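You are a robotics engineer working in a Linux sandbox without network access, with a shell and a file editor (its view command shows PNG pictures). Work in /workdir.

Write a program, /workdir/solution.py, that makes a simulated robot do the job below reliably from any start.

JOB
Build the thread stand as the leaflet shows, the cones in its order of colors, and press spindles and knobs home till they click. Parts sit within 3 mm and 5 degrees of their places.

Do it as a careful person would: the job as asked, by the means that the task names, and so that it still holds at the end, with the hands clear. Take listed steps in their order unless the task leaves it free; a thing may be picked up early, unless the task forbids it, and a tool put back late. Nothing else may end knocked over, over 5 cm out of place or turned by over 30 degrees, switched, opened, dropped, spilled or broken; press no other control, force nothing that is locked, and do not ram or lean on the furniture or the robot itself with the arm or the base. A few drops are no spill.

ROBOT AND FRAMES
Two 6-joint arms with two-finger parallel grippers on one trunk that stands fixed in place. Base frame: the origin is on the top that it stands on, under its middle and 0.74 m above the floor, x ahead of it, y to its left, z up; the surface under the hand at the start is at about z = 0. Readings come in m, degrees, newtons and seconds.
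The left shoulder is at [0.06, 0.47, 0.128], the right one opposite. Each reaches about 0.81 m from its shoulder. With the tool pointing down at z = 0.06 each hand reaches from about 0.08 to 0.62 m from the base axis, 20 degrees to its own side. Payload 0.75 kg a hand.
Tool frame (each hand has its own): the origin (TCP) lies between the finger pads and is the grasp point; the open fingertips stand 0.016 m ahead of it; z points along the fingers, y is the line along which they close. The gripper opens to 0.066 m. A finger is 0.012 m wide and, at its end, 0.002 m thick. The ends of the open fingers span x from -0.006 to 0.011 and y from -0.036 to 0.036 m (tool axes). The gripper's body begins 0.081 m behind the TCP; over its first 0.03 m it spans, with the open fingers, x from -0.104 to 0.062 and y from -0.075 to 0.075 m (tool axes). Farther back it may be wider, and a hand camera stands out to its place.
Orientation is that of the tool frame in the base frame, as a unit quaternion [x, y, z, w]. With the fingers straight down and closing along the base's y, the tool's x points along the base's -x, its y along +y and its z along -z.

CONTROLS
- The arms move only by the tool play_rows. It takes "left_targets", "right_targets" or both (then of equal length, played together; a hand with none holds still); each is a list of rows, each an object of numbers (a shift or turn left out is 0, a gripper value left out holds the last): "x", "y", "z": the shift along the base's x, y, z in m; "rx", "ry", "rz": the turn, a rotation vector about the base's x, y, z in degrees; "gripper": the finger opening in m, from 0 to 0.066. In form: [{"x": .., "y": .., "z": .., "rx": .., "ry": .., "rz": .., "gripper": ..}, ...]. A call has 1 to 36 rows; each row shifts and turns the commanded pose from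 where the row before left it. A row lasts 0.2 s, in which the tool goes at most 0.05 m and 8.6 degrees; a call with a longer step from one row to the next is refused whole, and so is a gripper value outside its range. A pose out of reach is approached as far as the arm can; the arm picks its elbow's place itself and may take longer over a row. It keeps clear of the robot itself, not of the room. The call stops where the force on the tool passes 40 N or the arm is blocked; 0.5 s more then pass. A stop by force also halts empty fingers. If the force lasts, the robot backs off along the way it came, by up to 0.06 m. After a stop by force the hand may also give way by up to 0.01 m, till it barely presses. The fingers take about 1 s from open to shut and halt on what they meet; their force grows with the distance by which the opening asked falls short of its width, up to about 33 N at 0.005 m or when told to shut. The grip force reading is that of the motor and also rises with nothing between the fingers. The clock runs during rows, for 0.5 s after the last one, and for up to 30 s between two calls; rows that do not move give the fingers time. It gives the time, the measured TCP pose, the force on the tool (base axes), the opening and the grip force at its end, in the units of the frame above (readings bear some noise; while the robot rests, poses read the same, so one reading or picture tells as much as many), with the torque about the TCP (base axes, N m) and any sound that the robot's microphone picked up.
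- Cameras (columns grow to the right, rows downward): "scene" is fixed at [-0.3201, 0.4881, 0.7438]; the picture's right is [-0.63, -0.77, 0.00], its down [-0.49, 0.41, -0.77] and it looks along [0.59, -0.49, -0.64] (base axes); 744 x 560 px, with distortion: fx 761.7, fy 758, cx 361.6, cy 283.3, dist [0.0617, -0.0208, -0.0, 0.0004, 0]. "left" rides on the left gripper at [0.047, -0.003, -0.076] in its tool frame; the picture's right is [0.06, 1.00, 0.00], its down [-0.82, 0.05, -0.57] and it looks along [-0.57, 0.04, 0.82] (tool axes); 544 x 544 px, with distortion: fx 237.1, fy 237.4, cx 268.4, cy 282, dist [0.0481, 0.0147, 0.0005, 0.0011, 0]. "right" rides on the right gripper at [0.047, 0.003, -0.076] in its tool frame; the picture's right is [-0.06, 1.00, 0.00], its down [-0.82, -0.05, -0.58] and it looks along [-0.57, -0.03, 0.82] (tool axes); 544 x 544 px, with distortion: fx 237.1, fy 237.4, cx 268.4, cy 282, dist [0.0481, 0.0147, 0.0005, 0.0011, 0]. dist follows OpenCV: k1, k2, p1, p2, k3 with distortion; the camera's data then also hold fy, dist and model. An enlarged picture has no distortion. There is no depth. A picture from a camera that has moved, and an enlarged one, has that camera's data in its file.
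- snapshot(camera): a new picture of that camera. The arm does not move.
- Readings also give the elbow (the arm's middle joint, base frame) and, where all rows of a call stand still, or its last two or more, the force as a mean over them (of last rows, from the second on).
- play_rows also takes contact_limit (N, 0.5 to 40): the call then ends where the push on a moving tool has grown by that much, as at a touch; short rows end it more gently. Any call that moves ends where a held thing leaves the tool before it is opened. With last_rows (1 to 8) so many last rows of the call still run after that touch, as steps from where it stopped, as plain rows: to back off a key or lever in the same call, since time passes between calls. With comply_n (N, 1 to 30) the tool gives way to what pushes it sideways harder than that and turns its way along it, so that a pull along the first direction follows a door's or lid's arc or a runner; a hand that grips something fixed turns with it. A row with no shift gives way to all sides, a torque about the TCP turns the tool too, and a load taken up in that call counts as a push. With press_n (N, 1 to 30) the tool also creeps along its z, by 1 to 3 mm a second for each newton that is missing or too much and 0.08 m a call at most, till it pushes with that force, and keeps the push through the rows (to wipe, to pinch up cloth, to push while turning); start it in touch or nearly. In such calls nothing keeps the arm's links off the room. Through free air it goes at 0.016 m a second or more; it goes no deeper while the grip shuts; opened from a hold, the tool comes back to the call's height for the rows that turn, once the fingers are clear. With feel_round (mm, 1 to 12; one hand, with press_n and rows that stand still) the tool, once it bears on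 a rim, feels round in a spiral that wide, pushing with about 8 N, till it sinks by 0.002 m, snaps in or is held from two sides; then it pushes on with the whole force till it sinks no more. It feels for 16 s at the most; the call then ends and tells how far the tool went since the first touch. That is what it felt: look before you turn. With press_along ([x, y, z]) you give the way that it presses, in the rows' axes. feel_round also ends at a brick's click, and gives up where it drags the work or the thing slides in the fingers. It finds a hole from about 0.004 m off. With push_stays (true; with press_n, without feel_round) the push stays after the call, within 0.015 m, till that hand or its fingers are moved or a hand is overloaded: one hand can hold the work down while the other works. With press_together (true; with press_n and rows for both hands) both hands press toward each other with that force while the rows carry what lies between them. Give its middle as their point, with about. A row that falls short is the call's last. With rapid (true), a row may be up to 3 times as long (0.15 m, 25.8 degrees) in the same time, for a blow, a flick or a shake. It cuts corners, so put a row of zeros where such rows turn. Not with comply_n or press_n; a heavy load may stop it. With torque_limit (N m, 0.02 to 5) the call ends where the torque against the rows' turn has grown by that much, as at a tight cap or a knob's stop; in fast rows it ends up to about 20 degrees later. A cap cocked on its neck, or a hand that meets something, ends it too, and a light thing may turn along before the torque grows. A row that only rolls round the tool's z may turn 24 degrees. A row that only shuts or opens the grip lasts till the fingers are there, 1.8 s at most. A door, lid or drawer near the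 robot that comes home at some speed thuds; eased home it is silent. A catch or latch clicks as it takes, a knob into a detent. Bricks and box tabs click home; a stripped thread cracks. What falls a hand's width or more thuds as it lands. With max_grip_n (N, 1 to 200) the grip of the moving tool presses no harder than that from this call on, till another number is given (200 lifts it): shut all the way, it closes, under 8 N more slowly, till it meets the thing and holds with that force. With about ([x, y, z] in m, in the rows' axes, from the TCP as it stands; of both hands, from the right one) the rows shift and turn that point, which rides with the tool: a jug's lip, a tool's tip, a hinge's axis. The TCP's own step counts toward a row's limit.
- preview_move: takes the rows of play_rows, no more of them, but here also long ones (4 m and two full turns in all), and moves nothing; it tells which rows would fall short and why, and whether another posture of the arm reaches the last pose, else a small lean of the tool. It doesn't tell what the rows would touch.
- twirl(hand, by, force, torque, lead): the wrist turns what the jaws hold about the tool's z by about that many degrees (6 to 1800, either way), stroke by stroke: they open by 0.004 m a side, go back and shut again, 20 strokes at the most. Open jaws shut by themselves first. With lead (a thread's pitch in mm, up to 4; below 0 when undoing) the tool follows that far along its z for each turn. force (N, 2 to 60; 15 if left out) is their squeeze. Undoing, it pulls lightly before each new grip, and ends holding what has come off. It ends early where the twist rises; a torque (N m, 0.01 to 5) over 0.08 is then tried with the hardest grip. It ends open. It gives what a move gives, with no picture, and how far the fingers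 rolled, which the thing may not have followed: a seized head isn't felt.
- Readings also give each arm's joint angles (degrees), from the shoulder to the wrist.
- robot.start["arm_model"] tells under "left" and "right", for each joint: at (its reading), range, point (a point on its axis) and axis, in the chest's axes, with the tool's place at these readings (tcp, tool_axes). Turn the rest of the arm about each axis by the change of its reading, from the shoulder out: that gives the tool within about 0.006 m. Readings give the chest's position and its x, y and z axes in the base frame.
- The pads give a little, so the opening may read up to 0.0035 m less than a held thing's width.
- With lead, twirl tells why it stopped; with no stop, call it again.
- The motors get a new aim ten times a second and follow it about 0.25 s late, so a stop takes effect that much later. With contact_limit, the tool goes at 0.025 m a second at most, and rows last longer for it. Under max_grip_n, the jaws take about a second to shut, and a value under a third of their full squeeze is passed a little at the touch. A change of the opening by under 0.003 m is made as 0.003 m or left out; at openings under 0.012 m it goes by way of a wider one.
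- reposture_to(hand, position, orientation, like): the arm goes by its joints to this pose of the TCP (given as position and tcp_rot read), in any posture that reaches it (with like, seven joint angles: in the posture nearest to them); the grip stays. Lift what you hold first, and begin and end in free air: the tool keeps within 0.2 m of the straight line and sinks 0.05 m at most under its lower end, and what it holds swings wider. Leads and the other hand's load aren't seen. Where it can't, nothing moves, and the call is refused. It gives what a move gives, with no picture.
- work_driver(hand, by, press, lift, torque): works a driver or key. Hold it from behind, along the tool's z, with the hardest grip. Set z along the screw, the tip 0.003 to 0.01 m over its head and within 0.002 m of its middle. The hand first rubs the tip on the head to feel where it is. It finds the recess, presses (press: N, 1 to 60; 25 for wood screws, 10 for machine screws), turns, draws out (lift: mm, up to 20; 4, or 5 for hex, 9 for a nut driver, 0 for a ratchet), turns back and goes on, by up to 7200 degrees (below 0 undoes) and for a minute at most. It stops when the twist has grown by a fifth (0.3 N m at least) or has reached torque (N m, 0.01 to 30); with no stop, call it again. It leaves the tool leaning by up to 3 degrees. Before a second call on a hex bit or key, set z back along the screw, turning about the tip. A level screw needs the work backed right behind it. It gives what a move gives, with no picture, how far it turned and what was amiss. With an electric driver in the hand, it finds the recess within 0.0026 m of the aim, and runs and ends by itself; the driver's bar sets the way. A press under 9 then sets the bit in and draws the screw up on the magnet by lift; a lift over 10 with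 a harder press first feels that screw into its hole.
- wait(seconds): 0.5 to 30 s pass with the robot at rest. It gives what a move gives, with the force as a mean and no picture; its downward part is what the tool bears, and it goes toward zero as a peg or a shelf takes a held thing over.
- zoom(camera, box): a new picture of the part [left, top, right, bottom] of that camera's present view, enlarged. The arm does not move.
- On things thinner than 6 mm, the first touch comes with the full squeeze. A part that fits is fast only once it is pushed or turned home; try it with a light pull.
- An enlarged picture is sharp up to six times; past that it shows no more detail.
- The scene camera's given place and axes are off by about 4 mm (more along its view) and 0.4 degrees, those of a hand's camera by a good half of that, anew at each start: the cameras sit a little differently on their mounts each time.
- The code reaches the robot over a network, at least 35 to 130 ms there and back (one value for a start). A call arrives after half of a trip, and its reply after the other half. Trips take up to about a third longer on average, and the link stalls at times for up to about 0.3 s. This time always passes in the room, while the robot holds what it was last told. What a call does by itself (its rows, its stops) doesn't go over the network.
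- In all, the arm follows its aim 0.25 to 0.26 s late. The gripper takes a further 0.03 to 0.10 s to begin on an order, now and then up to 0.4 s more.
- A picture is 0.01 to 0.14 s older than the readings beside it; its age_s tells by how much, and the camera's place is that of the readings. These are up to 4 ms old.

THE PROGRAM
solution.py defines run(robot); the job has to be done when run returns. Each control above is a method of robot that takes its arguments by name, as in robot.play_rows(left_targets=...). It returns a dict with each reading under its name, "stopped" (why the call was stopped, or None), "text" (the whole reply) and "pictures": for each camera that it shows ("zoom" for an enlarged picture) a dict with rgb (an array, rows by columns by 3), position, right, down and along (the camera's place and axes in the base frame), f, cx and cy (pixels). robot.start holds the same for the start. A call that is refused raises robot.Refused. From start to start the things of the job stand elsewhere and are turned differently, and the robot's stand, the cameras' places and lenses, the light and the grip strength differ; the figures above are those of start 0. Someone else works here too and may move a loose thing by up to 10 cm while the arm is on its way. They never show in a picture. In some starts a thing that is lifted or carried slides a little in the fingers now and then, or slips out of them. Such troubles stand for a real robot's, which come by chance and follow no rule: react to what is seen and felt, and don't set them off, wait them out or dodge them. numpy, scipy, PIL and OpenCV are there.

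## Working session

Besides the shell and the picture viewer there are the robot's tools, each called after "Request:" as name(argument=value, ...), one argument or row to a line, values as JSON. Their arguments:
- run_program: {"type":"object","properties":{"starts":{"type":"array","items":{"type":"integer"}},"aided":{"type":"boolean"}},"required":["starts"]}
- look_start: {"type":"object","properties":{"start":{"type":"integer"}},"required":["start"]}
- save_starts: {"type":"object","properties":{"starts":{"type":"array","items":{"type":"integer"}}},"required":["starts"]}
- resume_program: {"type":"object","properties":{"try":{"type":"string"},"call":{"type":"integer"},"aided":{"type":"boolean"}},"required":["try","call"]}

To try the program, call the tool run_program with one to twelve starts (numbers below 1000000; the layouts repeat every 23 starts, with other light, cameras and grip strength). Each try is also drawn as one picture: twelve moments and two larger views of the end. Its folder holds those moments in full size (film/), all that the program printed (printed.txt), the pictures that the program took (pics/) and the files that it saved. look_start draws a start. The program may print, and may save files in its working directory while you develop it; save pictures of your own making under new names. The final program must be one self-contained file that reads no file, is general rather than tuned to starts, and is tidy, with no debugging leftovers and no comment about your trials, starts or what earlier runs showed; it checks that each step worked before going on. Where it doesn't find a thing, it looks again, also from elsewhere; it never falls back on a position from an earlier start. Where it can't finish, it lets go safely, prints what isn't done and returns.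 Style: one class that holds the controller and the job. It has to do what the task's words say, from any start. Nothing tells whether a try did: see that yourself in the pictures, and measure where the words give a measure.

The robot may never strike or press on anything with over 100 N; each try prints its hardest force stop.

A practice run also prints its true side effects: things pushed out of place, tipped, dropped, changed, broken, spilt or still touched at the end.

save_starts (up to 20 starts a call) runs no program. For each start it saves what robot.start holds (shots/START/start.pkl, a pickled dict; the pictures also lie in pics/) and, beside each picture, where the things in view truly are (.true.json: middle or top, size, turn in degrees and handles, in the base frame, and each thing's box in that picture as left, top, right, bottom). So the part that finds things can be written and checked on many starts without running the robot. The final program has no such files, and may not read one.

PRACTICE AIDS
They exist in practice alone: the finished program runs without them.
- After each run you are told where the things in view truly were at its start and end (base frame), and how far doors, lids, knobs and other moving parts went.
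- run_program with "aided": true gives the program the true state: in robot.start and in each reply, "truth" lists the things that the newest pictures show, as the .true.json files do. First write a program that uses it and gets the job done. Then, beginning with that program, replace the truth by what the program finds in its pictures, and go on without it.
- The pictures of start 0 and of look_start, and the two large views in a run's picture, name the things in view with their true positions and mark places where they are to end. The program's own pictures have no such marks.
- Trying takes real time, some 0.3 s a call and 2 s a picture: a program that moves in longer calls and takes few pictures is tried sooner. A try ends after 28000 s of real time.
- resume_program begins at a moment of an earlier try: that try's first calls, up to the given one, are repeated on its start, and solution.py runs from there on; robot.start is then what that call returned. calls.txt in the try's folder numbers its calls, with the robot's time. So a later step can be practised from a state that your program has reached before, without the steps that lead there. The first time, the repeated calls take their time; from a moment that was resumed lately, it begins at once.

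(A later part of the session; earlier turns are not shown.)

```bash
cd /workdir && cat src/30_vision.py src/40_spot.py
```

```text
def edge(points, across, along, sign):
    """Rows of an edge model. sign: 1 if brighter toward across, -1 if darker, 0 if not known."""
    points = np.asarray(points, float)
    return np.c_[points, np.broadcast_to(across, points.shape), np.broadcast_to(along, points.shape), np.full(len(points), sign)]


def line_edge(a, b, n, across, sign=1):
    return edge(np.linspace(a, b, n), across, unit(np.subtract(b, a)), sign)


def ring_edge(middle, radius, n, sign=1):
    a = np.arange(n) * 2 * np.pi / n
    out = np.c_[np.cos(a), np.sin(a), np.zeros(n)]
    return edge(middle + radius * out, out, np.cross(UP, out), sign)


def slab_edge(x, y, z, corner, spacing, sign):
    """The outline of a level rectangle, without its corners; across points outward."""
    nx, ny = (int((hi - lo - 2 * corner) / spacing) + 2 for lo, hi in (x, y))
    return np.concatenate([line_edge((x[0] + corner, y[k], z), (x[1] - corner, y[k], z), nx, (0, 2 * k - 1, 0), sign) for k in (0, 1)]
                          + [line_edge((x[k], y[0] + corner, z), (x[k], y[1] - corner, z), ny, (2 * k - 1, 0, 0), sign) for k in (0, 1)])


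FLAT_EDGES = {
    "base": np.concatenate([slab_edge((-0.168, 0.168), (-0.048, 0.036), 0, 0.01, 0.005, -1),
                            slab_edge((-0.12, 0.12), (-0.045, -0.03), 0.0003, 0.002, 0.005, 1)]
                           + [ring_edge((x, 0, 0), HOLE_RADIUS, 24) for x in HOLE_X]),
    "bar": np.concatenate([slab_edge((-0.16, 0.16), (-0.011, 0.011), 0.009, 0.005, 0.005, 0)]
                          + [ring_edge((x, 0, 0.009), 0.0045, 16, 0) for x in HOLE_X[::5]]
                          + [ring_edge((x, 0, 0.0091), r, 14, sign) for x in EYELET_X for r, sign in ((0.0055, -1), (0.0029, 1))]),
    "rack": slab_edge((-0.067, 0.067), (-0.0443, 0.0443), RACK_TOP, 0.006, 0.004, 0),
    "leaflet": slab_edge((-0.21, 0.21), (0, 0.3), 0, 0.005, 0.008, -1),
}


def model_edges(kind, eye):
    """The edges of a thing that show from the eye, all in the thing's own frame."""
    if kind in FLAT_EDGES:
        return FLAT_EDGES[kind]
    shape = TURNED[kind]
    outline = np.array(shape.outline) / 1000
    edges = [ring_edge((0, 0, z / 1000), r / 1000, 36, sign) for z, r, sign in shape.rims]
    for (z0, r0), (z1, r1) in zip(outline, outline[1:]):
        if z1 - z0 > 0.007:
            cosine = (r0 + (r1 - r0) * (eye[2] - z0) / (z1 - z0)) / max(np.hypot(eye[0], eye[1]), 1e-6)
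            for side in (-1, 1) if abs(cosine) < 0.97 else ():
                out = turn_z(np.arctan2(eye[1], eye[0]) + side * np.arccos(cosine))[:, 0]
                edges.append(line_edge(r0 * out + z0 * UP, r1 * out + z1 * UP, int(np.sqrt(z1 - z0) * 100), out, 0))
    edges = np.concatenate(edges)
    ahead = edges[:, None, :3] + unit(eye - edges[:, :3])[:, None] * np.geomspace(0.001, 0.18, 30)[:, None]
    radius = np.hypot(ahead[..., 0], ahead[..., 1])
    inside = (radius < np.interp(ahead[..., 2], *outline.T, left=0, right=0) - 1e-4) & (radius > shape.bore / 1000 + 1e-4)
    return edges[~inside.any(1)]


def in_sight(view, points, screen=np.zeros((0, 4))):
    """Which points lie in the picture, not hidden by the fingers or by the balls of the screen."""
    eye = view.pose[:3, 3]
    shown = (sample(view.free, project(view, points), cv2.INTER_NEAREST) > 0) & (unit(points - eye) @ view.pose[:3, 2] > 0.2)
    if shown.any():
        shown[shown] = ~blocked(eye, points[shown], screen)
    return shown


def trace_edges(view, T, edges, reach):
    """Seeks each edge of a model placed at T across its projection, up to reach pixels away."""
    points = carry(T, edges[:, :3])
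    at = project(view, points)
    across, along = (project(view, points + 1e-4 * edges[:, k:k + 3] @ T[:3, :3].T) - at for k in (3, 6))
    along = unit(along)
    normal = np.c_[-along[:, 1], along[:, 0]]
    normal *= np.sign((across * normal).sum(1) + 1e-12)[:, None]
    steps = np.arange(-reach - 1.0, reach + 1.01, 0.5)
    spots = at[:, None] + normal[:, None] * steps[:, None]
    colours = np.maximum(sum(sample(view.colours, spots + k * along[:, None], cv2.INTER_CUBIC) for k in (-1, 0, 1)) / 3, 0)

    def slopes(profile):
        rise, sign = profile[:, 2:] - profile[:, :-2], edges[:, 9:]
        return np.where(sign == 0, np.sqrt((rise ** 2).mean(2)), sign * rise.mean(2))

    slope = slopes(colours ** GAMMA)
    row, k = np.arange(len(at)), np.clip(slope.argmax(1), 1, slope.shape[1] - 2)
    a, b, c = slope[row, k - 1], slope[row, k], slope[row, k + 1]
    found = at + normal * (steps[k + 1] + 0.5 * np.clip(0.5 * (a - c) / np.minimum(a - 2 * b + c, -1e-9), -1, 1))[:, None]
    good = (slopes(colours)[row, k] > 3 + 2.5 * view.grain) & (b >= a) & (b >= c) & (sample(view.free, found, cv2.INTER_NEAREST) > 0)
    return Record(view=view, points=edges[good, :3], pixels=found[good], normal=normal[good], shown=len(edges))


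def fit_pose(views, kind, T, spread, reaches, pivot=(0, 0, 0), screen=np.zeros((0, 4)), squash=1.0):
    """Fits a thing's pose to the edges in the views, starting from T.

    spread tells how far it may be off: along and about its own axes, turning about the pivot.
    reaches are the search widths (m), screen holds the balls of other things that may hide it,
    and squash is the share of its width along y that is left in a grip."""
    spread, x = np.asarray(spread, float), np.zeros(6)
    free = np.diag(spread)[spread > 0]

    def pose(x):
        return T @ frame(x[:3] + pivot, turn(x[3:])) @ frame(np.negative(pivot))

    def misses(x):
        P = pose(x)
        return np.concatenate([((project(e.view, carry(P, e.points)) - e.pixels) * e.normal).sum(1) for e in seen])

    for reach in reaches:
        seen, noise, P = [], [], pose(x)
        for view in views:
            eye = view.pose[:3, 3]
            edges = model_edges(kind, carry(inverse(P), eye)) * np.r_[np.tile((1, squash, 1), 3), 1]
            edges = edges[in_sight(view, carry(P, edges[:, :3]), screen)]
            if len(edges):
                scale = view.f / np.median((carry(P, edges[:, :3]) - eye) @ view.pose[:3, 2])
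                seen.append(trace_edges(view, P, edges, np.clip(reach * scale, 1.5, 60)))
                noise += [max(0.3, reach * scale / 6)] * len(seen[-1].points)
        if len(noise) < 10:
            return Record(pose=T, share=0.0, count=0, shown=sum(e.shown for e in seen), cover=np.diag(spread ** 2))
        noise = np.array(noise)
        for _ in range(3):
            miss = misses(x)
            J = np.stack([(misses(x + 1e-3 * d) - miss) / 1e-3 for d in free], 1)
            step = np.zeros(len(free))
            for _ in range(6):
                weight = 0.25 / (noise ** 2 + (miss + J @ step) ** 2)
                H = J.T @ (J * weight[:, None]) + np.eye(len(free))
                step = -np.linalg.solve(H, J.T @ (weight * miss) + x[spread > 0] / spread[spread > 0])
            x = x + step @ free
            if np.abs(J @ step).max() < 0.5:
                break
    count, shown = int((np.abs(misses(x)) < np.maximum(0.7, 2 * noise)).sum()), sum(e.shown for e in seen)
    return Record(pose=pose(x), share=count / shown, count=count, shown=shown, cover=free.T @ np.linalg.inv(H) @ free)


def dark_spots(view):
    """Pixels of small round dark spots on a light ground."""
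    size = int(0.03 * view.f / max(view.pose[2, 3], 0.1)) | 1
    ground = cv2.morphologyEx(view.grey, cv2.MORPH_CLOSE, cv2.getStructuringElement(cv2.MORPH_RECT, (size, size)))
    mask = (view.grey < 0.68 * ground) & (ground > 0.65 * np.percentile(view.grey, 97)) & (view.free > 0)
    _, _, stats, middles = cv2.connectedComponentsWithStats(mask.astype(np.uint8))
    area = stats[:, 4] * pixel_area(view, middles, BASE_TOP)
    near = np.linalg.norm(on_level(view, middles, BASE_TOP)[:, :2] - (0.2, 0), axis=1) < 0.36
    return middles[(stats[:, 4] > 8) & (stats[:, 4] > 0.5 * stats[:, 2] * stats[:, 3]) & (area > 3e-5) & (area < 3.5e-4) & near]


def spot_base(view, near=None):
    """Finds the empty base by its row of holes, in a view whose pose may be some degrees off."""
    pixels = dark_spots(view)
    spots = on_level(view, pixels, BASE_TOP)
    guesses = []
    for i, j in zip(*np.nonzero(np.abs(np.linalg.norm(spots[:, None] - spots, axis=2) / 0.121 - 1) < 0.25)):
        for k in range(4):
            step = (spots[j] - spots[i]) / (HOLE_X[k + 2] - HOLE_X[k])
            holes = spots[i] + (HOLE_X - HOLE_X[k])[:, None] * step
            T = frame(holes.mean(0), turn_z(np.arctan2(step[1], step[0])))
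            if near is not None and (T[:3, 0] @ near[:3, 0] < 0.95 or np.linalg.norm(T[:3, 3] - near[:3, 3]) > 0.06):
                continue
            gaps = np.linalg.norm(holes[:, None] - spots, axis=2)
            hit = gaps.min(1) < 0.016
            strip, beside = (sample(view.grey, project(view, carry(T, [(x, y, 0) for x in np.linspace(-0.1, 0.1, 15)]))) for y in (-0.0375, 0.018))
            dark = ((strip < 0.6 * beside) & (strip > 0)).mean()
            if hit.sum() >= 4 and dark > 0.3:
                guesses.append((hit.sum() + 2 * dark, T, hit, pixels[gaps.argmin(1)[hit]]))
    best, tried = None, set()
    for _, T, hit, matched in sorted(guesses, key=lambda g: -g[0]):
        key = hit.tobytes() + matched.tobytes()
        if key in tried or len(tried) == 5:
            continue
        tried.add(key)
        holes, eye = np.c_[HOLE_X, np.zeros((6, 2))][hit], view.pose[:3, 3]

        def moved(x):
            swing = frame(eye, turn(x[:3])) @ frame(-eye)
            return swing @ shifted(T, x[3:6]) @ frame(R=turn_z(x[6]))

        x = least_squares(lambda x: np.r_[(project(view, carry(moved(x), holes)) - matched).ravel() / 0.5,
                                         x / (0.04, 0.04, 0.04, 0.1, 0.1, 0.004, 0.1)], np.zeros(7), x_scale=0.01).x
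        fit = fit_pose([view], "base", moved(x), (0.02, 0.02, 0.02, 0.1, 0.1, 0.1), (0.006, 0.004, 0.002, 0.001, 0.0005, 0.0005))
        if fit.share > 0.65 and fit.count > 130 and (best is None or fit.count > best.count):
            best = fit
            if fit.share > 0.8:
                break
    return best



def coloured(view, colour):
    """The mask of a colour in a wide view, with the table taken as white."""
    if view.hsv is None:
        table = np.array([(x, y, 0) for x in np.arange(0.03, 0.48, 0.01) for y in np.arange(-0.42, 0.42, 0.01)])
        table = table[in_sight(view, table)]
        white = np.median(sample(view.colours, project(view, table)) if len(table) > 50 else view.colours[view.free > 0], 0)
        view.hsv = cv2.cvtColor(view.colours / np.maximum(white, 1), cv2.COLOR_RGB2HSV)
        view.hsv[..., 0] = (view.hsv[..., 0] + 40) % 360 - 40
    return cv2.inRange(view.hsv, *np.transpose(COLOURS[colour]).astype(float)) & view.free


def masked(view, balls):
    """The view without the parts of it that the balls cover."""
    free, c = view.free.copy(), carry(inverse(view.pose), balls[:, :3])
    ahead = unit(c)[:, 2] > 0.4
    radii = view.f * (balls[:, 3] + 0.003) * np.linalg.norm(c, axis=1) / np.maximum(c[:, 2], 1e-3) ** 2
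    for pixel, radius in zip(project(view, balls[ahead, :3]), radii[ahead]):
        cv2.circle(free, pixel.astype(int), int(min(radius, 999)) + 1, 0, -1)
    return Record(**{**vars(view), "free": free})


def in_workspace(points):
    return (np.abs(np.asarray(points)[..., :2] - (0.3, 0)) < (0.4, 0.6)).all(-1)


def blobs(view, colour, z, least, most):
    """The middle pixels of the patches of a colour whose area, if they lie at the level z, is within bounds."""
    mask = cv2.morphologyEx(coloured(view, colour), cv2.MORPH_OPEN, np.ones((2, 2)))
    _, _, stats, middles = cv2.connectedComponentsWithStats(mask)
    points, area = on_level(view, middles, z), stats[:, 4] * pixel_area(view, middles, z)
    return middles[1:][((area > least) & (area < most) & (stats[:, 4] > 12) & in_workspace(points))[1:]]


def flat_shapes(views, colour, z, half, angles, least, step=0.003):
    """Level poses at which a rectangle of that half size (a disc, for a single number) has the colour and its surround has not."""
    grid = np.stack(np.broadcast_arrays(np.arange(-0.1, 0.7, step)[:, None], np.arange(-0.6, 0.6, step), z), -1)
    hits, looks = np.zeros((2, *grid.shape[:2]), np.float32)
    for view in views:
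        pixels, sight = project(view, grid), unit(grid - view.pose[:3, 3])
        weight = (sample(view.free, pixels, cv2.INTER_NEAREST) > 0) * (sight @ view.pose[:3, 2] > 0.3) * np.maximum(-sight[..., 2] - 0.4, 0) ** 2
        hits, looks = hits + weight * sample(coloured(view, colour), pixels, cv2.INTER_NEAREST), looks + weight
    seen, hits = np.float32(looks > 0), np.float32(hits / np.maximum(looks, 1e-9))
    reach = int(np.linalg.norm(half) / step) + 6
    x, y = np.mgrid[-reach:reach + 1, -reach:reach + 1] * step
    best, best_angle = np.zeros((2, *seen.shape))
    for a in angles:
        if np.isscalar(half):
            out = np.hypot(x, y) - half
        else:
            out = np.maximum(np.abs(x * np.cos(a) + y * np.sin(a)) - half[0], np.abs(y * np.cos(a) - x * np.sin(a)) - half[1])
        shares = []
        for zone in (out < -0.002, (out > 0.005) & (out < 0.014)):
            hit, looked = (cv2.filter2D(image, -1, np.float32(zone / zone.sum()), borderType=cv2.BORDER_CONSTANT) for image in (hits, seen))
            shares.append(hit / np.maximum(looked, 0.8 if not shares else 0.3))
        score = shares[0] - shares[1]
        best_angle, best = np.where(score > best, a, best_angle), np.maximum(best, score)
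    peaks = np.argwhere((best > least) & (best == cv2.dilate(best, np.ones((15, 15)))))
    return [level_pose((*grid[i, j, :2], best_angle[i, j]), z) for i, j in sorted(peaks, key=lambda p: -best[tuple(p)])[:8]]


def spot_leaflet(view):
    """Finds the leaflet by the row of four cones in its picture of the finished stand."""
    drawn = DRAWN_CONES @ turn_x(LEAFLET_SLOPE).T
    z = drawn[:, 2].mean() + 0.005
    spots = [(colour, on_level(view, pixel, z)) for colour in CONE_COLOURS for pixel in blobs(view, colour, z, 6e-5, 8e-4)]
    rows = []
    for (first, a), (last, b) in permutations(spots, 2):
        if first != last and b[1] < a[1] - 0.04 and np.linalg.norm(b - a) < 0.07:
            row = [min(spots, key=lambda s: np.linalg.norm(s[1] - p)) for p in np.linspace(a, b, 4)]
            if {colour for colour, _ in row} == set(CONE_COLOURS):
                rows.append(row)
    for row in rows:
        points = np.array([on_level(view, project(view, p), height + 0.005) for (_, p), height in zip(row, drawn[:, 2])])
        along, drawn_along = points[3] - points[0], drawn[3] - drawn[0]
        yaw = np.arctan2(along[1], along[0]) - np.arctan2(drawn_along[1], drawn_along[0])
        foot = points.mean(0) - turn_z(yaw) @ drawn.mean(0)
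        T = frame(foot, turn_z(yaw) @ turn_x(LEAFLET_SLOPE))
        fit = fit_pose([view], "leaflet", T, (0.01, 0.005, 0.01, 0.02, 0.08, 0.05), (0.02, 0.012, 0.006, 0.003, 0.002))
        level = abs(fit.pose[2, 3]) < 0.012 and abs(fit.pose[2, 0]) < 0.03
        if level and fit.share > 0.45 and fit.count > 30 and np.linalg.norm(carry(fit.pose, DRAWN_CONES) - points, axis=1).max() < 0.012:
            return Record(pose=fit.pose, order=[colour for colour, _ in row], share=fit.share)
    return None
```

```bash
cd /workdir && cat src/50_class.py
```

```text
class ThreadStand:
    """The controller of both arms and the job."""

    def __init__(self, robot):
        self.robot, self.state = robot, robot.start
        self.lens = {name: picture for name, picture in robot.start["pictures"].items()}
        self.arm = {hand: self.new_arm(hand) for hand in HANDS}
        self.things = {name: Record(kind=kind, colour=colour, on=None, local=None, lost=True, hole=None, home=False) for name, kind, colour in THINGS}
        self.order = None
        self.fixtures = {"trunk": np.r_[balls_between((0, 0, 0.03), (0, 0, 0.06), 0.055), balls_between((0, 0, 0.095), (-0.154, 0, 0.563), 0.025)]}
        for hand, arm in self.arm.items():
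            self.rebase(hand)
            foot = arm.shoulder * (1, 1, 0)
            self.fixtures[hand] = np.r_[balls_between(foot + 0.03 * UP, foot + 0.13 * UP, 0.07), carry_balls(frame(foot), balls_in_ring(0.09, 0.005, 0.015, 30))]
        self.clicks = 0
        self.luck, self.unrest = np.random.default_rng(0), 0.0

    # ---- Arms

    def new_arm(self, hand):
        picture = self.lens[hand]
        arm = Record(shoulder=np.add(self.state["arm_model"][hand]["point"][1], self.state["chest position"]).round(3),
                     zero=np.zeros(6), calibration=np.zeros(12))
        arm.told_mount = arm.mount = inverse(self.reading(hand)) @ self.camera_frame(picture)
        return arm

    @staticmethod
    def camera_frame(picture):
        u, _, vt = np.linalg.svd(np.stack([picture["right"], picture["down"], picture["along"]], 1))
        return frame(picture["position"], u @ vt)

    def reading(self, hand):
        return frame(self.state[hand + "_position"], Rotation.from_quat(self.state[hand + "_tcp_rot"]).as_matrix())

    def joints(self, hand):
        """The true joint angles: those read, plus each joint's calibrated zero."""
        arm = self.arm[hand]
        return arm_angles(arm.shoulder, self.reading(hand)) + arm.zero

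    def tool(self, hand, q=None):
        return arm_points(self.arm[hand].shoulder, self.joints(hand) if q is None else q)[2]

    def solve(self, hand, T):
        """Joint angles for a tool frame, or None beyond the arm's reach."""
        q = arm_angles(self.arm[hand].shoulder, T)
        return q if (q > JOINT_LOW).all() and (q < JOINT_HIGH).all() else None

    def play(self, hand, rows, **options):
        try:
            self.state = self.robot.play_rows(**{hand + "_targets": rows}, **options)
        except self.robot.Refused as refusal:
            raise RuntimeError(f"a move was refused ({refusal})")
        self.clicks += any(line.startswith("heard") and ("snap" in line or "click" in line) for line in self.state["text"].splitlines())
        if self.state["stopped"]:
            self.rebase(hand)
        return self.state["stopped"]

    def drive(self, hand, path, rest=0, opening=None, push=None, touching=False, **options):
        """Takes up the joints' slack and runs through joint angles, one row each, aiming ahead by friction and sag.

        push is a (point, force) that the hand is to exert at the end."""
        arm = self.arm[hand]
        start = anchor = self.joints(hand)
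        way, rows = np.zeros(6), []
        taut = start + np.clip(path[0] - start, *np.radians([-0.06, 0.06]))
        for q in path if push else [taut, taut, *path]:
            moving = np.abs(q - anchor) > np.radians(0.05)
            way, anchor = np.where(moving, np.sign(q - anchor), way), np.where(moving, q, anchor)
            aim = q + way * FRICTION + self.sag(hand, q)
            if push:
                aim += joint_torques(arm.shoulder, q, *push) / STIFFNESS
            last, arm.command = arm.command, self.tool(hand, aim - arm.zero)
            step = np.r_[arm.command[:3, 3] - last[:3, 3], np.degrees(turn_vector(arm.command[:3, :3] @ last[:3, :3].T))]
            n = int(np.ceil(max(np.linalg.norm(step[:3]) / 0.049, np.linalg.norm(step[3:]) / 8.4, 1e-6)))
            rows += [dict(zip(("x", "y", "z", "rx", "ry", "rz"), map(float, step / n)))] * n
        if opening is not None:
            rows[0] = dict(rows[0], gripper=float(opening))
        rows += [{}] * rest
        stopped = None
        while rows and not stopped:
            stopped, rows = self.play(hand, rows[:36], **options), rows[36:]
        q = self.joints(hand)
        ahead = aim - q - self.sag(hand, q)
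        if not (stopped or push or touching):
            stuck = (len(path) < 3) & (way * (q - start) < np.radians(0.04))
            due = np.where(way == 0, np.clip(ahead, -FRICTION, FRICTION), way * (FRICTION - stuck * np.radians(0.12)))
            gain = np.where(np.abs(due - ahead) > np.radians(0.8), 0.8, arm.doubt)
            arm.command, arm.doubt = self.tool(hand, aim + gain * (due - ahead) - arm.zero), max(0.35, 0.7 * arm.doubt)
        return stopped

    def rebase(self, hand):
        """Takes the commanded pose to be the one that holds the arm where it is."""
        arm, q = self.arm[hand], self.joints(hand)
        arm.command, arm.doubt = self.tool(hand, q + self.sag(hand, q) - arm.zero), 1.0

    def sag(self, hand, q):
        return SAG * joint_torques(self.arm[hand].shoulder, q, self.tool(hand, q)[:3, 3], UP)

    def glide(self, hand, goal, speed=0.05, **options):
        """Moves the tool along a straight line to a frame."""
        T = self.tool(hand)
        shift, swing = goal[:3, 3] - T[:3, 3], turn_vector(goal[:3, :3] @ T[:3, :3].T)
        n = int(np.ceil(max(np.linalg.norm(shift), 0.25 * np.linalg.norm(swing), 1e-6) / (0.2 * speed)))
        path = [arm_angles(self.arm[hand].shoulder, frame(T[:3, 3] + s * shift, turn(s * swing) @ T[:3, :3])) for s in np.arange(1, n + 1) / n]
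        return self.drive(hand, path, **options)

    def steer(self, hand, goal, point, **options):
        """One short step that brings a point of the tool to where the goal frame has it, with as few joints as will do."""
        arm, now = self.arm[hand], self.joints(hand)
        q = arm_angles(arm.shoulder, goal)
        held = np.abs(q - now) < np.radians([0.12, 0.15, 0, 0.3, 0, 0.5])
        q[held] = now[held]
        for _ in range(2):
            T = self.tool(hand, q)
            at = carry(T, point)
            J = np.array([joint_torques(arm.shoulder, q, at, *np.split(row, 2)) for row in np.diag([5, 5, 2, 0.1, 0.1, 0.03])])
            miss = np.r_[(carry(goal, point) - at) * (5, 5, 2), turn_vector(goal[:3, :3] @ T[:3, :3].T) * (0.1, 0.1, 0.03)]
            sideways = turn_z(q[0])[:, 1] @ (carry(goal, point) - at)
            held[3] &= abs(sideways) < 0.0005
            q[~held] += np.linalg.lstsq(J[:, ~held], miss, rcond=None)[0]
        return self.drive(hand, [q], **options)

    def miss(self, hand, goal, point):
        return carry(self.tool(hand), point) - carry(goal, point)

    def settle(self, hand, goal, point=(0, 0, 0), within=0.0006, tries=10):
        """Nudges the tool till a point of it lies where the goal frame has it, judged mainly across the table."""
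        for _ in range(tries):
            if np.linalg.norm(self.miss(hand, goal, point) * (1, 1, 0.35)) < within:
                break
            self.steer(hand, goal, point)

    def grip(self, hand, opening):
        self.play(hand, [{"gripper": float(opening)}])
        return self.width(hand)

    def pinch(self, hand, opening):
        """Closes on something soft to just that opening, anew if the fingers come to rest elsewhere."""
        for _ in range(5):
            self.grip(hand, opening)
            for _ in range(2):
                self.play(hand, [{}] * 3)
            LOG("  pinch", self.width(hand) * 1e3, self.state[hand + "_finger_force"])  # dev
            if abs(self.width(hand) - opening) < 0.0013:
                break
            self.grip(hand, opening + 0.012)
        return self.width(hand)

    # ---- The map of things

    def pose(self, name):
        """The frame of a thing or of a hand. A thing's own is kept relative to what it is on."""
        if name is None or name in HANDS:
            return np.eye(4) if name is None else self.tool(name)
        return self.pose(self.things[name].on) @ self.things[name].local

    def note(self, name, T, on=None):
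        thing = self.things[name]
        thing.on, thing.local, thing.lost = on, inverse(self.pose(on)) @ T, False

    def held(self, hand):
        return next((name for name, thing in self.things.items() if thing.on == hand), None)

    def balls(self, names):
        known = [carry_balls(self.pose(name), BALLS[self.things[name].kind]) for name in names if self.things[name].local is not None]
        return np.concatenate(known + [np.zeros((0, 4))])

    def screen(self, *names):
        """The balls of all that may hide these things."""
        return self.balls(name for name, thing in self.things.items() if name not in names and not thing.lost)

    # ---- Keeping clear

    def scenery(self, without=()):
        """The balls of all that stands on the table."""
        return np.concatenate([*self.fixtures.values(), self.balls(n for n, thing in self.things.items() if n not in without and thing.on not in HANDS)])

    def arm_balls(self, hand):
        """The balls of an arm and its load, with room to spare."""
        elbow, wrist, T = arm_points(self.arm[hand].shoulder, self.joints(hand))
        return np.concatenate([balls_between(self.arm[hand].shoulder, elbow, 0.06), balls_between(elbow, wrist, 0.06), balls_between(wrist, T[:3, 3], 0.06),
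                               [[*carry(T, (0, 0, -0.1)), 0.13]], self.balls(filter(None, [self.held(hand)]))])

    def gap(self, hand, q, balls, boxes, load=None, floor=0.0):
        """The least distance of the arm, its hand and its load from the balls, and of the hand's body from the floor."""
        shoulder = self.arm[hand].shoulder
        elbow, wrist, T = arm_points(shoulder, q)
        far = balls[np.linalg.norm(balls[:, :3] - shoulder, axis=1) > 0.17]
        gaps = [gap_to_boxes(boxes, T, balls), undersides(boxes, T)[-4:].min() - floor,
                gap_to_link(shoulder, elbow, 0.035, far), gap_to_link(elbow, wrist, 0.032, far)]
        if load is not None:
            gaps.append(gap_to_balls(carry_balls(T, load), balls))
        return min(gaps)

    def load(self, hand):
        thing = self.things.get(self.held(hand))
        return thing and carry_balls(thing.local, BALLS[thing.kind])

    def width(self, hand):
        return min(self.state[hand + "_grip_width"], OPEN)

    def route(self, hand, goal, opening=None, margin=0.02):
        """Joint angles of a clear way to the goal's joint angles, or None."""
        arm, start = self.arm[hand], self.joints(hand)
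        balls, load = np.r_[self.scenery(), self.arm_balls(HANDS[hand == "left"])], self.load(hand)
        boxes = hand_boxes(max(self.width(hand), opening or 0))

        def lowest(T):
            return min(undersides(boxes, T).min(), 9 if load is None else (carry(T, load[:, :3])[:, 2] - load[:, 3]).min())

        ends = [(self.tool(hand, q)[:3, 3], self.gap(hand, q, balls, boxes, load), lowest(self.tool(hand, q))) for q in (start, goal)]

        def raised(q, z, inward):
            T = self.tool(hand, q)
            T[:2, 3] += inward * unit((arm.shoulder - T[:3, 3])[:2])
            T[2, 3] = max(T[2, 3], z)
            return np.clip(arm_angles(arm.shoulder, T), JOINT_LOW, JOINT_HIGH)

        def clear(a, b):
            for s in np.random.default_rng(0).permutation(np.linspace(0, 1, int(np.abs(b - a) @ (0.6, 0.6, 0.5, 0.25, 0.25, 0.12) / 0.012) + 2)):
                q = a + s * (b - a)
                T = self.tool(hand, q)
                need = min([margin] + [gap - 0.002 + 0.1 * np.linalg.norm(T[:3, 3] - end) for end, gap, _ in ends])
                height = min([CRUISE] + [z - 0.004 + 0.7 * np.linalg.norm(T[:2, 3] - end[:2]) for end, _, z in ends])
                if lowest(T) < height or self.gap(hand, q, balls, boxes, load) < need:
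                    return False
            return True

        if clear(start, goal):
            return [goal]
        low = min(end[2] for end, _, _ in ends)
        for inward in (0.0, 0.06, -0.06, 0.12):
            for z in np.arange(low + 0.04, 0.43, 0.03):
                a, b = raised(start, z, inward), raised(goal, z, inward)
                if clear(a, b) and clear(start, a) and clear(b, goal):
                    return [a, b, goal]
        rng = np.random.default_rng(1)
        trees = ([[start]], [[goal]])
        for n in range(400):
            mine, theirs = trees[n % 2], trees[1 - n % 2]
            branch = mine[rng.integers(len(mine))]
            T = self.tool(hand, branch[-1] + rng.normal(0, (0, 0, 0, 0.1, 0.1, 0.5)))
            q = self.solve(hand, shifted(T, rng.normal((0, 0, 0.03), 0.05)))
            if q is not None and clear(branch[-1], q):
                mine.append(branch + [q])
                other = min(theirs, key=lambda b: np.abs(b[-1] - q) @ (0.6, 0.6, 0.5, 0.25, 0.25, 0.12))
                if clear(q, other[-1]):
                    way = mine[-1] + other[::-1]
                    return (way[::-1] if n % 2 else way)[1:]
        return None

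    def travel(self, hand, goal, opening=None, rest=1):
        """Goes to a tool frame by a clear way."""
        q = self.solve(hand, goal)
        way = None if q is None else self.route(hand, q, opening)
        if way is None:
            raise RuntimeError(f"no clear way for the {hand} hand")
        speed, path, before = 0.026 if self.held(hand) else 0.04, [], self.joints(hand)
        for after in way:
            frames = [self.tool(hand, before + s * (after - before)) for s in np.linspace(0, 1, 5)]
            rows = sum(max(np.linalg.norm(a[:3, 3] - b[:3, 3]) / speed, np.linalg.norm(turn_vector(a[:3, :3] @ b[:3, :3].T)) / 0.125)
                       for a, b in zip(frames, frames[1:]))
            if rows > 0.02:
                n = int(np.ceil(rows)) + 2
                shares = np.cumsum(np.minimum(np.minimum(np.arange(n), np.arange(n)[::-1]) + 1, 3))
                path += [before + s * (after - before) for s in shares / shares[-1]]
                before = after
        stopped = self.drive(hand, path or [q], rest=rest, opening=opening)
        if stopped or np.linalg.norm(self.tool(hand)[:3, 3] - goal[:3, 3]) > 0.02:
            raise RuntimeError(f"the {hand} hand did not get there ({stopped})")

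    def park(self, hand):
        goal = frame((0.26, SIDE[hand] * 0.53, 0.27), tool_axes(SIDE[hand] * 0.2))
        if np.linalg.norm(self.tool(hand)[:3, 3] - goal[:3, 3]) > 0.03:
            self.travel(hand, goal, rest=0)

    # ---- Cameras

    def look(self, camera, points=None, border=0.1):
        """A picture free of distortion, enlarged to the points if any are given."""
        lens = self.lens[camera]
        size = np.array(lens["rgb"].shape[1::-1], float)
        box = np.r_[0, 0, size]
        if points is not None:
            pose = self.camera_frame(lens) if camera == "scene" else self.tool(camera) @ self.arm[camera].mount
            c = carry(inverse(pose), points)
            n = c[:, :2] / np.maximum(c[:, 2:], 0.3 * np.linalg.norm(c, axis=1, keepdims=True))
            r2 = (n ** 2).sum(1, keepdims=True)
            k1, k2 = lens.get("dist", (0, 0))[:2]
            pixels = np.clip(n * (1 + k1 * r2 + k2 * r2 ** 2) * lens["f"] + (lens["cx"], lens["cy"]), 0, size)
            half = size * np.clip((np.ptp(pixels, axis=0) / size).max() * (1 + 2 * border), 1 / 6, 1) / 2
            middle = np.clip((pixels.min(0) + pixels.max(0)) / 2, half, size - half)
            box = np.clip(np.r_[middle - half, middle + half], 0, np.r_[size, size])
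        picture = self.robot.zoom(camera=camera, box=[round(float(b), 1) for b in box])["pictures"]["zoom"]
        return self.make_view(camera, picture)

    def make_view(self, camera, picture):
        view = new_view(picture["rgb"])
        view.camera, view.f, view.centre, view.pose = camera, picture["f"], np.array([picture["cx"], picture["cy"]]), self.camera_frame(picture)
        if camera in HANDS:
            arm = self.arm[camera]
            view.read_joints = arm_angles(arm.shoulder, view.pose @ inverse(arm.told_mount))
            view.tool = self.tool(camera, view.read_joints + arm.zero)
            view.pose = view.tool @ arm.mount
            w = self.width(camera) / 2
            for s in (-1, 1):
                corners = [(x, s * (w + y), z) for z, xs, ys in FINGER for x in xs for y in ys]
                outline = np.clip(project(view, carry(view.tool, corners)), -3e4, 3e4).astype(np.int32)
                cv2.fillConvexPoly(view.free, cv2.convexHull(outline), 0)
        return view

    # ---- Calibration

    def find_base(self):
        """Notes the base's rough pose, from high above or from the scene camera."""
        for hand, x, y, heading in (("left", 0.22, 0.1, 0.0), ("right", 0.22, -0.1, 0.0), ("left", 0.12, 0.12, -0.3),
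                                    ("right", 0.3, -0.13, 0.3), ("left", 0.3, 0.16, -0.3), ("right", 0.12, -0.14, 0.3)):
            self.park(HANDS[hand == "left"])
            self.travel(hand, frame((x, y, 0.29), tool_axes(heading)))
            for camera in (hand, "scene"):
                fit = spot_base(self.look(camera))
                if fit:
                    return self.note("base", level_pose((*fit.pose[:2, 3], yaw_of(fit.pose)), BASE_TOP))
        raise RuntimeError("the base was not found")

    def calibration_frames(self, hand):
        """Tool frames that show the base with the wrist set in many ways."""
        shoulder, side = self.arm[hand].shoulder, SIDE[hand]
        for heading, lean, tip, height, aside in ((0, 0, 0, 0.22, 0.04), (75, 0, 0, 0.22, 0.03), (-60, 0, 0, 0.22, 0.05), (0, 0, 0, 0.3, 0.1),
                                                  (-30, 25, 0, 0.22, 0.0), (-70, 35, 0, 0.22, -0.04), (-120, 0, 0, 0.22, 0.05), (-60, 10, 25, 0.22, 0.0),
                                                  (-60, 10, -25, 0.22, 0.0), (20, -15, 0, 0.22, 0.03), (-90, 15, 0, 0.27, 0.0), (-10, 30, 0, 0.24, 0.08)):
            R = turn_z(side * np.radians(heading)) @ turn(np.radians([tip, 0, 0])) @ tool_axes(0, np.radians(lean))
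            sight = R @ unit(np.array([-0.2, 0, 1.0]))
            target = self.pose("base")[:3, 3] + (0, side * aside, 0)
            T = frame(target + sight * (height - BASE_TOP) / sight[2] + 0.03 * R[:, 0] * (-1, -1, 0), R)
            T[0, 3] = np.clip(T[0, 3], 0.08, 0.36)
            for _ in range(8):
                if self.solve(hand, T) is not None:
                    yield T
                    break
                T = shifted(T, 0.015 * unit((shoulder - T[:3, 3]) * (1, 1, 0)))

    def calibrate(self):
        """Finds each joint's zero and each camera's seat from many views of the base."""
        shots = []
        corners = [(x, y, 0) for x in (-0.18, 0.18) for y in (-0.06, 0.05)]
        for hand in HANDS:
            self.park(HANDS[hand == "left"])
            for T in self.calibration_frames(hand):
                try:
                    self.travel(hand, T, rest=2)
                except RuntimeError:
                    continue
                view = self.look(hand, carry(self.pose("base"), corners))
                fit = spot_base(view)
                if fit:
                    shots.append(Record(hand=hand, q=view.read_joints, base=inverse(view.pose) @ fit.pose,
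                                        root=np.linalg.cholesky(np.linalg.inv(fit.cover + np.diag(np.square([2e-4] * 3 + [8e-4] * 3)))).T))
                    misfits = self.fit_arms(shots)
        if shots:
            shots = [shot for shot, misfit in zip(shots, misfits) if misfit < 15]
        if min(sum(s.hand == hand for s in shots) for hand in HANDS) < 4:
            raise RuntimeError("too few views of the base to calibrate the arms")
        self.fit_arms(shots)

    def fit_arms(self, shots):
        """Fits the zeros, the cameras' seats and the base's pose to the shots; tells how badly each shot fits."""
        spread = np.tile([0.015, 0.008, 0.008, 0.025, 0.025, 0.025, 0.0025, 0.0025, 0.0025, 0.004, 0.004, 0.004], 2)
        first = {hand: 12 * k for k, hand in enumerate(HANDS)}

        def mount(x, hand):
            return self.arm[hand].told_mount @ frame(x[first[hand] + 6:][:3], turn(x[first[hand] + 9:][:3]))

        def misses(x):
            mounts, base, out = {hand: mount(x, hand) for hand in HANDS}, inverse(level_pose(x[24:], BASE_TOP)), [x[:24] / spread]
            for s in shots:
                D = base @ self.tool(s.hand, s.q + x[first[s.hand]:][:6]) @ mounts[s.hand] @ s.base
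                out.append(s.root @ np.r_[D[:3, 3], cv2.Rodrigues(D[:3, :3])[0].ravel()])
            return np.concatenate(out)

        base = self.pose("base")
        x = np.r_[self.arm["left"].calibration, self.arm["right"].calibration, base[:2, 3], yaw_of(base)]
        fit = least_squares(misses, x, x_scale=0.01, loss="soft_l1", f_scale=2.5, max_nfev=25)
        self.note("base", level_pose(fit.x[24:], BASE_TOP))
        for hand, arm in self.arm.items():
            arm.calibration = fit.x[first[hand]:][:12]
            arm.zero, arm.mount = arm.calibration[:6], mount(fit.x, hand)
        return np.abs(fit.fun[24:].reshape(-1, 6)).max(1)
```

```bash
cd /workdir && cat src/60_find.py src/70_plan.py
```

```text
    # ---- Finding things

    def gone(self, name, view):
        """Whether the view shows bare table where the map has the thing."""
        points = self.balls([name])[:, :3]
        shown = in_sight(view, points, self.screen(name)) & (unit(view.pose[:3, 3] - points)[:, 2] > 0.7)
        return shown.mean() > 0.3 and sample(coloured(view, "table"), project(view, points[shown]), cv2.INTER_NEAREST).mean() > 0.5

    def guesses(self, name, views):
        """Poses at which the views show the thing's colour and the map has nothing of that colour."""
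        thing = self.things[name]
        known = self.balls(n for n, other in self.things.items() if not other.lost and (other.colour == thing.colour or n == "leaflet"))
        for view in views:
            coloured(view, thing.colour)
        views = [masked(view, known) for view in views]
        if thing.kind == "pad":
            return [shifted(T, -0.01 * UP) for T in flat_shapes(views, "dark", 0.01, 0.024, [0], 0.45)]
        if thing.kind in TURNED:
            z, least, most = {"cone": (0.035, 4e-4, 9e-3), "knob": (0.01, 1e-4, 1.5e-3)}[thing.kind]
            points = [(-rays(view, pixel)[2], on_level(view, pixel, z)) for view in views for pixel in blobs(view, thing.colour, z, least, most)]
            return [frame(p - z * UP) for _, p in sorted(points, key=lambda p: -p[0])]
        z, half, origin = {"base": (BASE_TOP, (0.168, 0.042), (0, 0.006, 0)), "rack": (RACK_TOP, (0.067, 0.0445), (0, 0, -RACK_TOP)),
                           "bar": (REST_TOP + 0.009, (0.16, 0.011), (0, 0, -0.009))}[thing.kind]
        shapes = flat_shapes(views, thing.colour, z, half, np.radians(np.arange(0, 180, 3)), 0.35)
        return [T @ frame(R=turn_z(a)) @ frame(origin) for T in shapes for a in ((0, np.pi) if name == "base" else (0,))]

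    def spot(self, name, views):
        """Looks for a lost thing in wide views and notes where it is."""
        kind, screen, fits = self.things[name].kind, self.screen(name), []
        for T in self.guesses(name, views)[:6] + ([] if self.things[name].local is None else [self.pose(name)]):
            points = carry(T, BALLS[kind][:, :3])
            best = sorted(views, key=lambda v: -in_sight(v, points, screen).mean() * unit(v.pose[:3, 3] - T[:3, 3])[2])[:2]
            spread = (0.008, 0.008, 0.001, 0, 0, 0 if kind in TURNED else 0.04)
            fits += [fit_pose([view], kind, T, spread, (0.008, 0.004, 0.002, 0.001), screen=screen) for view in best]
            if max(fit.share * (fit.count > 40) for fit in fits) > 0.8:
                break
        fit = max(fits, key=lambda f: f.share * (f.count > 25), default=None)
        if fit and fit.share > {"knob": 0.3, "pad": 0.4, "cone": 0.5}.get(kind, 0.65) and fit.count > 25:
            self.note(name, fit.pose)
            LOG("spotted", name, fit.pose[:3, 3] * 1e3, round(fit.share, 2), fit.count)  # dev
            if name == "bar" and self.things["rest"].lost:
                self.note("rest", shifted(fit.pose, -fit.pose[2, 3] * UP))

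    def notice(self, views):
        """Checks the map against wide views, and looks in them for all that is lost."""
        if self.things["leaflet"].lost:
            leaflet = max(filter(None, map(spot_leaflet, views)), key=lambda found: found.share, default=None)
            if leaflet:
                self.note("leaflet", leaflet.pose)
                self.order = leaflet.order
        for name, thing in self.things.items():
            if thing.colour and thing.on is None:
                if not thing.lost and any(self.gone(name, view) for view in views): LOG("GONE", name, self.pose(name)[:3, 3] * 1e3)  # dev
                thing.lost = thing.lost or any(self.gone(name, view) for view in views)
        for name, thing in self.things.items():
            if thing.colour and thing.lost:
                self.spot(name, views)

    def outlook(self, hand, goal):
        """A wide view from a tool frame, or None if the hand cannot get there."""
        try:
            self.park(HANDS[hand == "left"])
            self.travel(hand, goal, opening=None if self.held(hand) else OPEN, rest=2)
        except RuntimeError:
            return None
        return self.look(hand)

    def viewpoints(self, point, distance, hands=HANDS):
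        """Hands and tool frames whose camera sees the point from that far, the handiest first."""
        found, balls = [], self.scenery()
        for hand in hands:
            for heading, lean in product(np.radians(np.arange(-180, 180, 20)), (0, -0.35, 0.35)):
                R = tool_axes(heading, lean)
                T = frame(point - R @ (self.arm[hand].mount[:3, 3] + distance * SIGHT), R)
                strain = self.strain(hand, T) + 3 * abs(lean)
                if strain < 6 and T[2, 3] > CRUISE + 0.02 and self.gap(hand, self.solve(hand, T), balls, hand_boxes(OPEN), self.load(hand)) > 0.02:
                    found.append((strain, hand, T))
        return [entry[1:] for entry in sorted(found, key=lambda entry: entry[0])]

    def stock_rack(self):
        """Tells the posts in the rack from the spindles by their outlines."""
        rods = [name for name, thing in self.things.items() if thing.kind in ("spindle", "post")]
        for hand, T in self.viewpoints(self.pose("rack")[:3, 3] + 0.09 * UP, 0.3)[:12:2]:
            view = self.outlook(hand, T)
            self.notice([view] if view else [])
            if view and not self.things["rack"].lost:
                feet = carry(self.pose("rack"), [(x, y, RACK_FLOOR) for x, y in RACK_HOLES])
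                view = self.look(hand, np.r_[feet, feet + 0.171 * UP])
                fits = [[fit_pose([view], kind, frame(foot), (0.003, 0.003, 0.001, 0, 0, 0), (0.004, 0.002, 0.001))
                         for kind in ("spindle", "post")] for foot in feet]
                fits.sort(key=lambda pair: pair[1].share - pair[0].share)
                tall = [int(self.things[name].kind == "post") for name in rods]
                LOG("rack", [(round(a.share, 2), round(b.share, 2)) for a, b in fits])  # dev
                if all(pair[k].share > max(0.4, pair[1 - k].share + 0.05) for pair, k in zip(fits, tall)):
                    for name, pair, k in zip(rods, fits, tall):
                        self.note(name, pair[k].pose, "rack")
                    return
        raise RuntimeError("the rods in the rack could not be told apart")

    def missing(self):
        return [name for name, thing in self.things.items() if thing.lost and (thing.colour or thing.local is not None or name == "leaflet")]

    def survey(self):
        """Looks over the whole table with both hands."""
        views = [self.outlook(hand, frame((x, SIDE[hand] * y, 0.28), tool_axes(0, np.radians(lean)))) for hand in HANDS[::-1] for x, y, lean in OUTLOOKS]
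        self.notice([view for view in views if view])
        self.search()
        self.stock_rack()

    def search(self):
        """Looks from place after place, nearest to where it was last seen first, till nothing is lost."""
        places = [(x, y, heading) for x in (0.06, 0.17, 0.28, 0.39, 0.5) for y, heading in ((-0.42, 0.3), (-0.28, -0.5), (-0.12, 0.6), (0.0, 0.0), (0.12, -0.6), (0.28, 0.5), (0.42, -0.3))]
        while self.missing() and places:
            thing = self.missing()[0]
            if self.things[thing].local is not None:
                last = self.pose(thing)[:2, 3]
                places.sort(key=lambda place: np.linalg.norm(place[:2] - last))
            x, y, heading = places.pop(0)
            hand = HANDS[y < 0]
            for lean in (0, 0.25, 0.5):
                R = tool_axes(heading, lean)
                T = frame((x, y, 0.26) - 0.15 * R[:, 2] * (1, 1, 0), R)
                if self.strain(hand, T) < 4 and not self.held(hand):
                    view = self.outlook(hand, T)
                    self.notice([view] if view else [])
                    break

    # ---- Planning grips

    def strain(self, hand, T):
        """How awkward a tool frame is for the arm; infinite out of reach."""
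        q = self.solve(hand, T)
        if q is None or q[2] < np.radians(34):
            return np.inf
        q = np.degrees(q)
        return (max(58 - q[2], q[2] - 145, 0) / 13) ** 2 + (q[3] / 70) ** 2 + (q[5] / 150) ** 2 + (max(35 - q[4], q[4] - 108, 0) / 12) ** 2

    @staticmethod
    def backing(kind, hold):
        """How far the tool must go back along its fingers for them to be clear of the thing."""
        return next((d for d in np.arange(0.015, 0.14, 0.005) if gap_to_boxes(hand_boxes(0), frame((0, 0, -d)), carry_balls(hold, BALLS[kind])) > 0.008), 0.14)

    def stance(self, hand, frames, way, opening, without, floor=0.0):
        """The cost and frame of the best of the tool frames; way(T) gives the other frames that the tool must pass."""
        balls, boxes = self.scenery(without), hand_boxes(opening)
        best = np.inf, None
        for strain, T in sorted(((self.strain(hand, T) + self.luck.random() * self.unrest, T) for T in frames), key=lambda pair: pair[0]):
            if strain >= best[0]:
                break
            passed = [T, *way(T)]
            strain = (strain + max(self.strain(hand, P) for P in passed)) / 2
            gap = 0.02
            for P in passed if strain < best[0] else ():
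                gap = min(gap, self.gap(hand, self.solve(hand, P), balls, boxes, floor=floor))
                if gap < 0.002:
                    break
            cost = strain + ((0.02 - gap) / 0.009) ** 2
            if gap >= 0.002 and cost < best[0]:
                best = cost, T
        return best

    @staticmethod
    def turnings(kind):
        return [frame(R=turn_z(a)) for a in np.radians(np.arange(0, 360, {"bar": 180, "spindle": 6}.get(kind, 12)))]

    def grasps(self, hand, name, pose):
        """The ways to take a thing that lies at the pose, one for each lean and height, the plain ones first."""
        kind = self.things[name].kind
        grip, boxes, rest = GRIP[kind], hand_boxes(GRIP[kind].width), carry_balls(pose, BALLS[kind])
        floor = max(0.0, (rest[:, 2] - rest[:, 3]).min() - 0.005 * (kind == "bar"))
        for lean in np.radians(grip.leans):
            for height in grip.heights:
                R = tool_axes(0, lean)
                G = frame(height * UP - R @ (TIP - grip.depth * UP), R)
                foot = carry(inverse(G @ self.arm[hand].mount), (0, 0, 0))
                if unit(foot)[2] < 0.72 or gap_to_boxes([b[-4:] for b in boxes], G, BALLS[kind]) < 0.005:
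                    continue
                frames = [T for T in (pose @ Z @ G for Z in self.turnings(kind)) if abs(T[2, 1]) < 0.1 and T[2, 2] < -0.55]
                frames = [shifted(T, max(0, floor + 0.001 - undersides(boxes, T)[0]) * UP) for T in frames]
                back = self.backing(kind, inverse(G))

                def way(T):
                    far = max(back, (CRUISE - T[2, 3]) / -T[2, 2] + 0.02)
                    return [T @ frame((0, 0, -d)) for d in np.linspace(0, far, 5)[1:]] + [shifted(T, 0.04 * UP)]

                cost, T = self.stance(hand, frames, way, grip.gape, (name,))
                if T is not None:
                    yield Record(hand=hand, name=name, tool=T, hold=inverse(T) @ pose, watch=way(T)[3], back=back,
                                 cost=cost + (lean / (0.3 if kind == "pad" else 0.45)) ** 2 + (height != grip.heights[0]))
                    if cost < 2:
                        break

    def seat(self, kind, hole):
        """Where a part belongs."""
        return self.pose("base") @ frame((0 if kind == "bar" else HOLE_X[hole], 0, SEAT[kind].z))

    @staticmethod
    def aside(kind, T):
        """The shift that takes a held part out of the camera's line of sight to what is under it."""
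        return (GRIP[kind].width / 2 + 0.005) * unit(np.cross(T[:3, 1], UP)) * (kind != "bar")

    def seating(self, hand, name, hold, hole):
        """The best way to seat a part that is held so; a ring may be let go a little above its seat."""
        kind = self.things[name].kind
        seat, back, best = self.seat(kind, hole), self.backing(kind, hold), Record(cost=np.inf)
        for drop in (0, 0.008, 0.016, 0.024) if kind in ("pad", "cone") else (0,):
            rise = SEAT[kind].slide + 0.02 - drop

            def way(T):
                return [shifted(T, rise * UP + self.aside(kind, T)), shifted(T, rise / 2 * UP), T @ frame((0, 0, -back / 2)), T @ frame((0, 0, -back))]

            if drop / 0.008 < best.cost:
                frames = [shifted(seat @ Z @ inverse(hold), drop * UP) for Z in self.turnings(kind)]
                cost, T = self.stance(hand, frames, way, GRIP[kind].width + 0.012, (name, "base"), BASE_TOP)
                if cost + drop / 0.008 < best.cost:
                    best = Record(cost=cost + drop / 0.008, tool=T, hover=way(T)[0], drop=drop)
        return best

    def setting(self, hand, name, hold, pose):
        """The best way to set a thing that is held so down on the table at the pose."""
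        kind = self.things[name].kind
        back = self.backing(kind, hold)

        def way(T):
            return [shifted(T, CRUISE * UP), shifted(T, CRUISE / 2 * UP), T @ frame((0, 0, -back))]

        frames = [pose @ Z @ inverse(hold) for Z in self.turnings(kind)]
        cost, T = self.stance(hand, [T for T in frames if T[2, 2] < -0.55], way, GRIP[kind].width + 0.012, (name,))
        return Record(cost=cost, tool=T, pose=pose)

    def direct(self, name, pose, hole, grasps=None):
        """The cheapest grasp with which a part at the pose can be seated at once, or None."""
        best = None
        for grasp in sorted(grasps or (g for hand in HANDS for g in self.grasps(hand, name, pose)), key=lambda g: g.cost):
            if best is None or grasp.cost < best.total:
                grasp.total = grasp.cost + self.seating(grasp.hand, name, grasp.hold, hole).cost
                if grasp.total < (best.total if best else np.inf):
                    best = grasp
        return best and Record(**vars(best), stop=None)

    def free_spots(self, name, hands):
        """Bare places on the table, the roomiest and nearest to those hands first."""
        spots = np.array([(x, y, 0.02) for x in np.arange(0.05, 0.46, 0.01) for y in np.arange(-0.36, 0.361, 0.01)])
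        balls = self.scenery([name])
        room = np.array([(np.linalg.norm(balls[:, :3] - spot, axis=1) - balls[:, 3]).min() for spot in spots]) - GRIP[self.things[name].kind].width / 2
        far = np.max([np.abs(np.linalg.norm(spots - self.arm[hand].shoulder, axis=1) - 0.38) for hand in hands], 0)
        cost = np.where(room > 0.015, (np.maximum(far - 0.1, 0) / 0.05) ** 2 + (np.maximum(0.06 - room, 0) / 0.02) ** 2, np.inf)
        for _ in range(6):
            if np.isfinite(cost.min()):
                spot = spots[cost.argmin()]
                cost[np.linalg.norm(spots - spot, axis=1) < 0.04] = np.inf
                yield spot * (1, 1, 0)

    def plan(self, name, hole):
        """How to take a part: for its seat, or for a stop on the table from where it can be taken better."""
        pose = self.pose(name)
        grasps = sorted((g for hand in HANDS for g in self.grasps(hand, name, pose)), key=lambda g: g.cost)
        best = self.direct(name, pose, hole, grasps) if grasps else None
        if self.things[name].kind in ("pad", "cone", "knob") and grasps and (best is None or best.total > grasps[0].cost + 4):
            hands = {grasps[0].hand, HANDS[bool(self.seat("pad", hole)[1, 3] < 0)]}
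            for spot in self.free_spots(name, hands):
                then = self.direct(name, frame(spot), hole)
                for grasp in grasps[:4] if then else ():
                    stop = self.setting(grasp.hand, name, grasp.hold, frame(spot))
                    total = grasp.cost + stop.cost + then.total + 3
                    if total < (best.total if best else np.inf):
                        best = Record(**{**vars(grasp), "total": total}, stop=stop)
        return best
```

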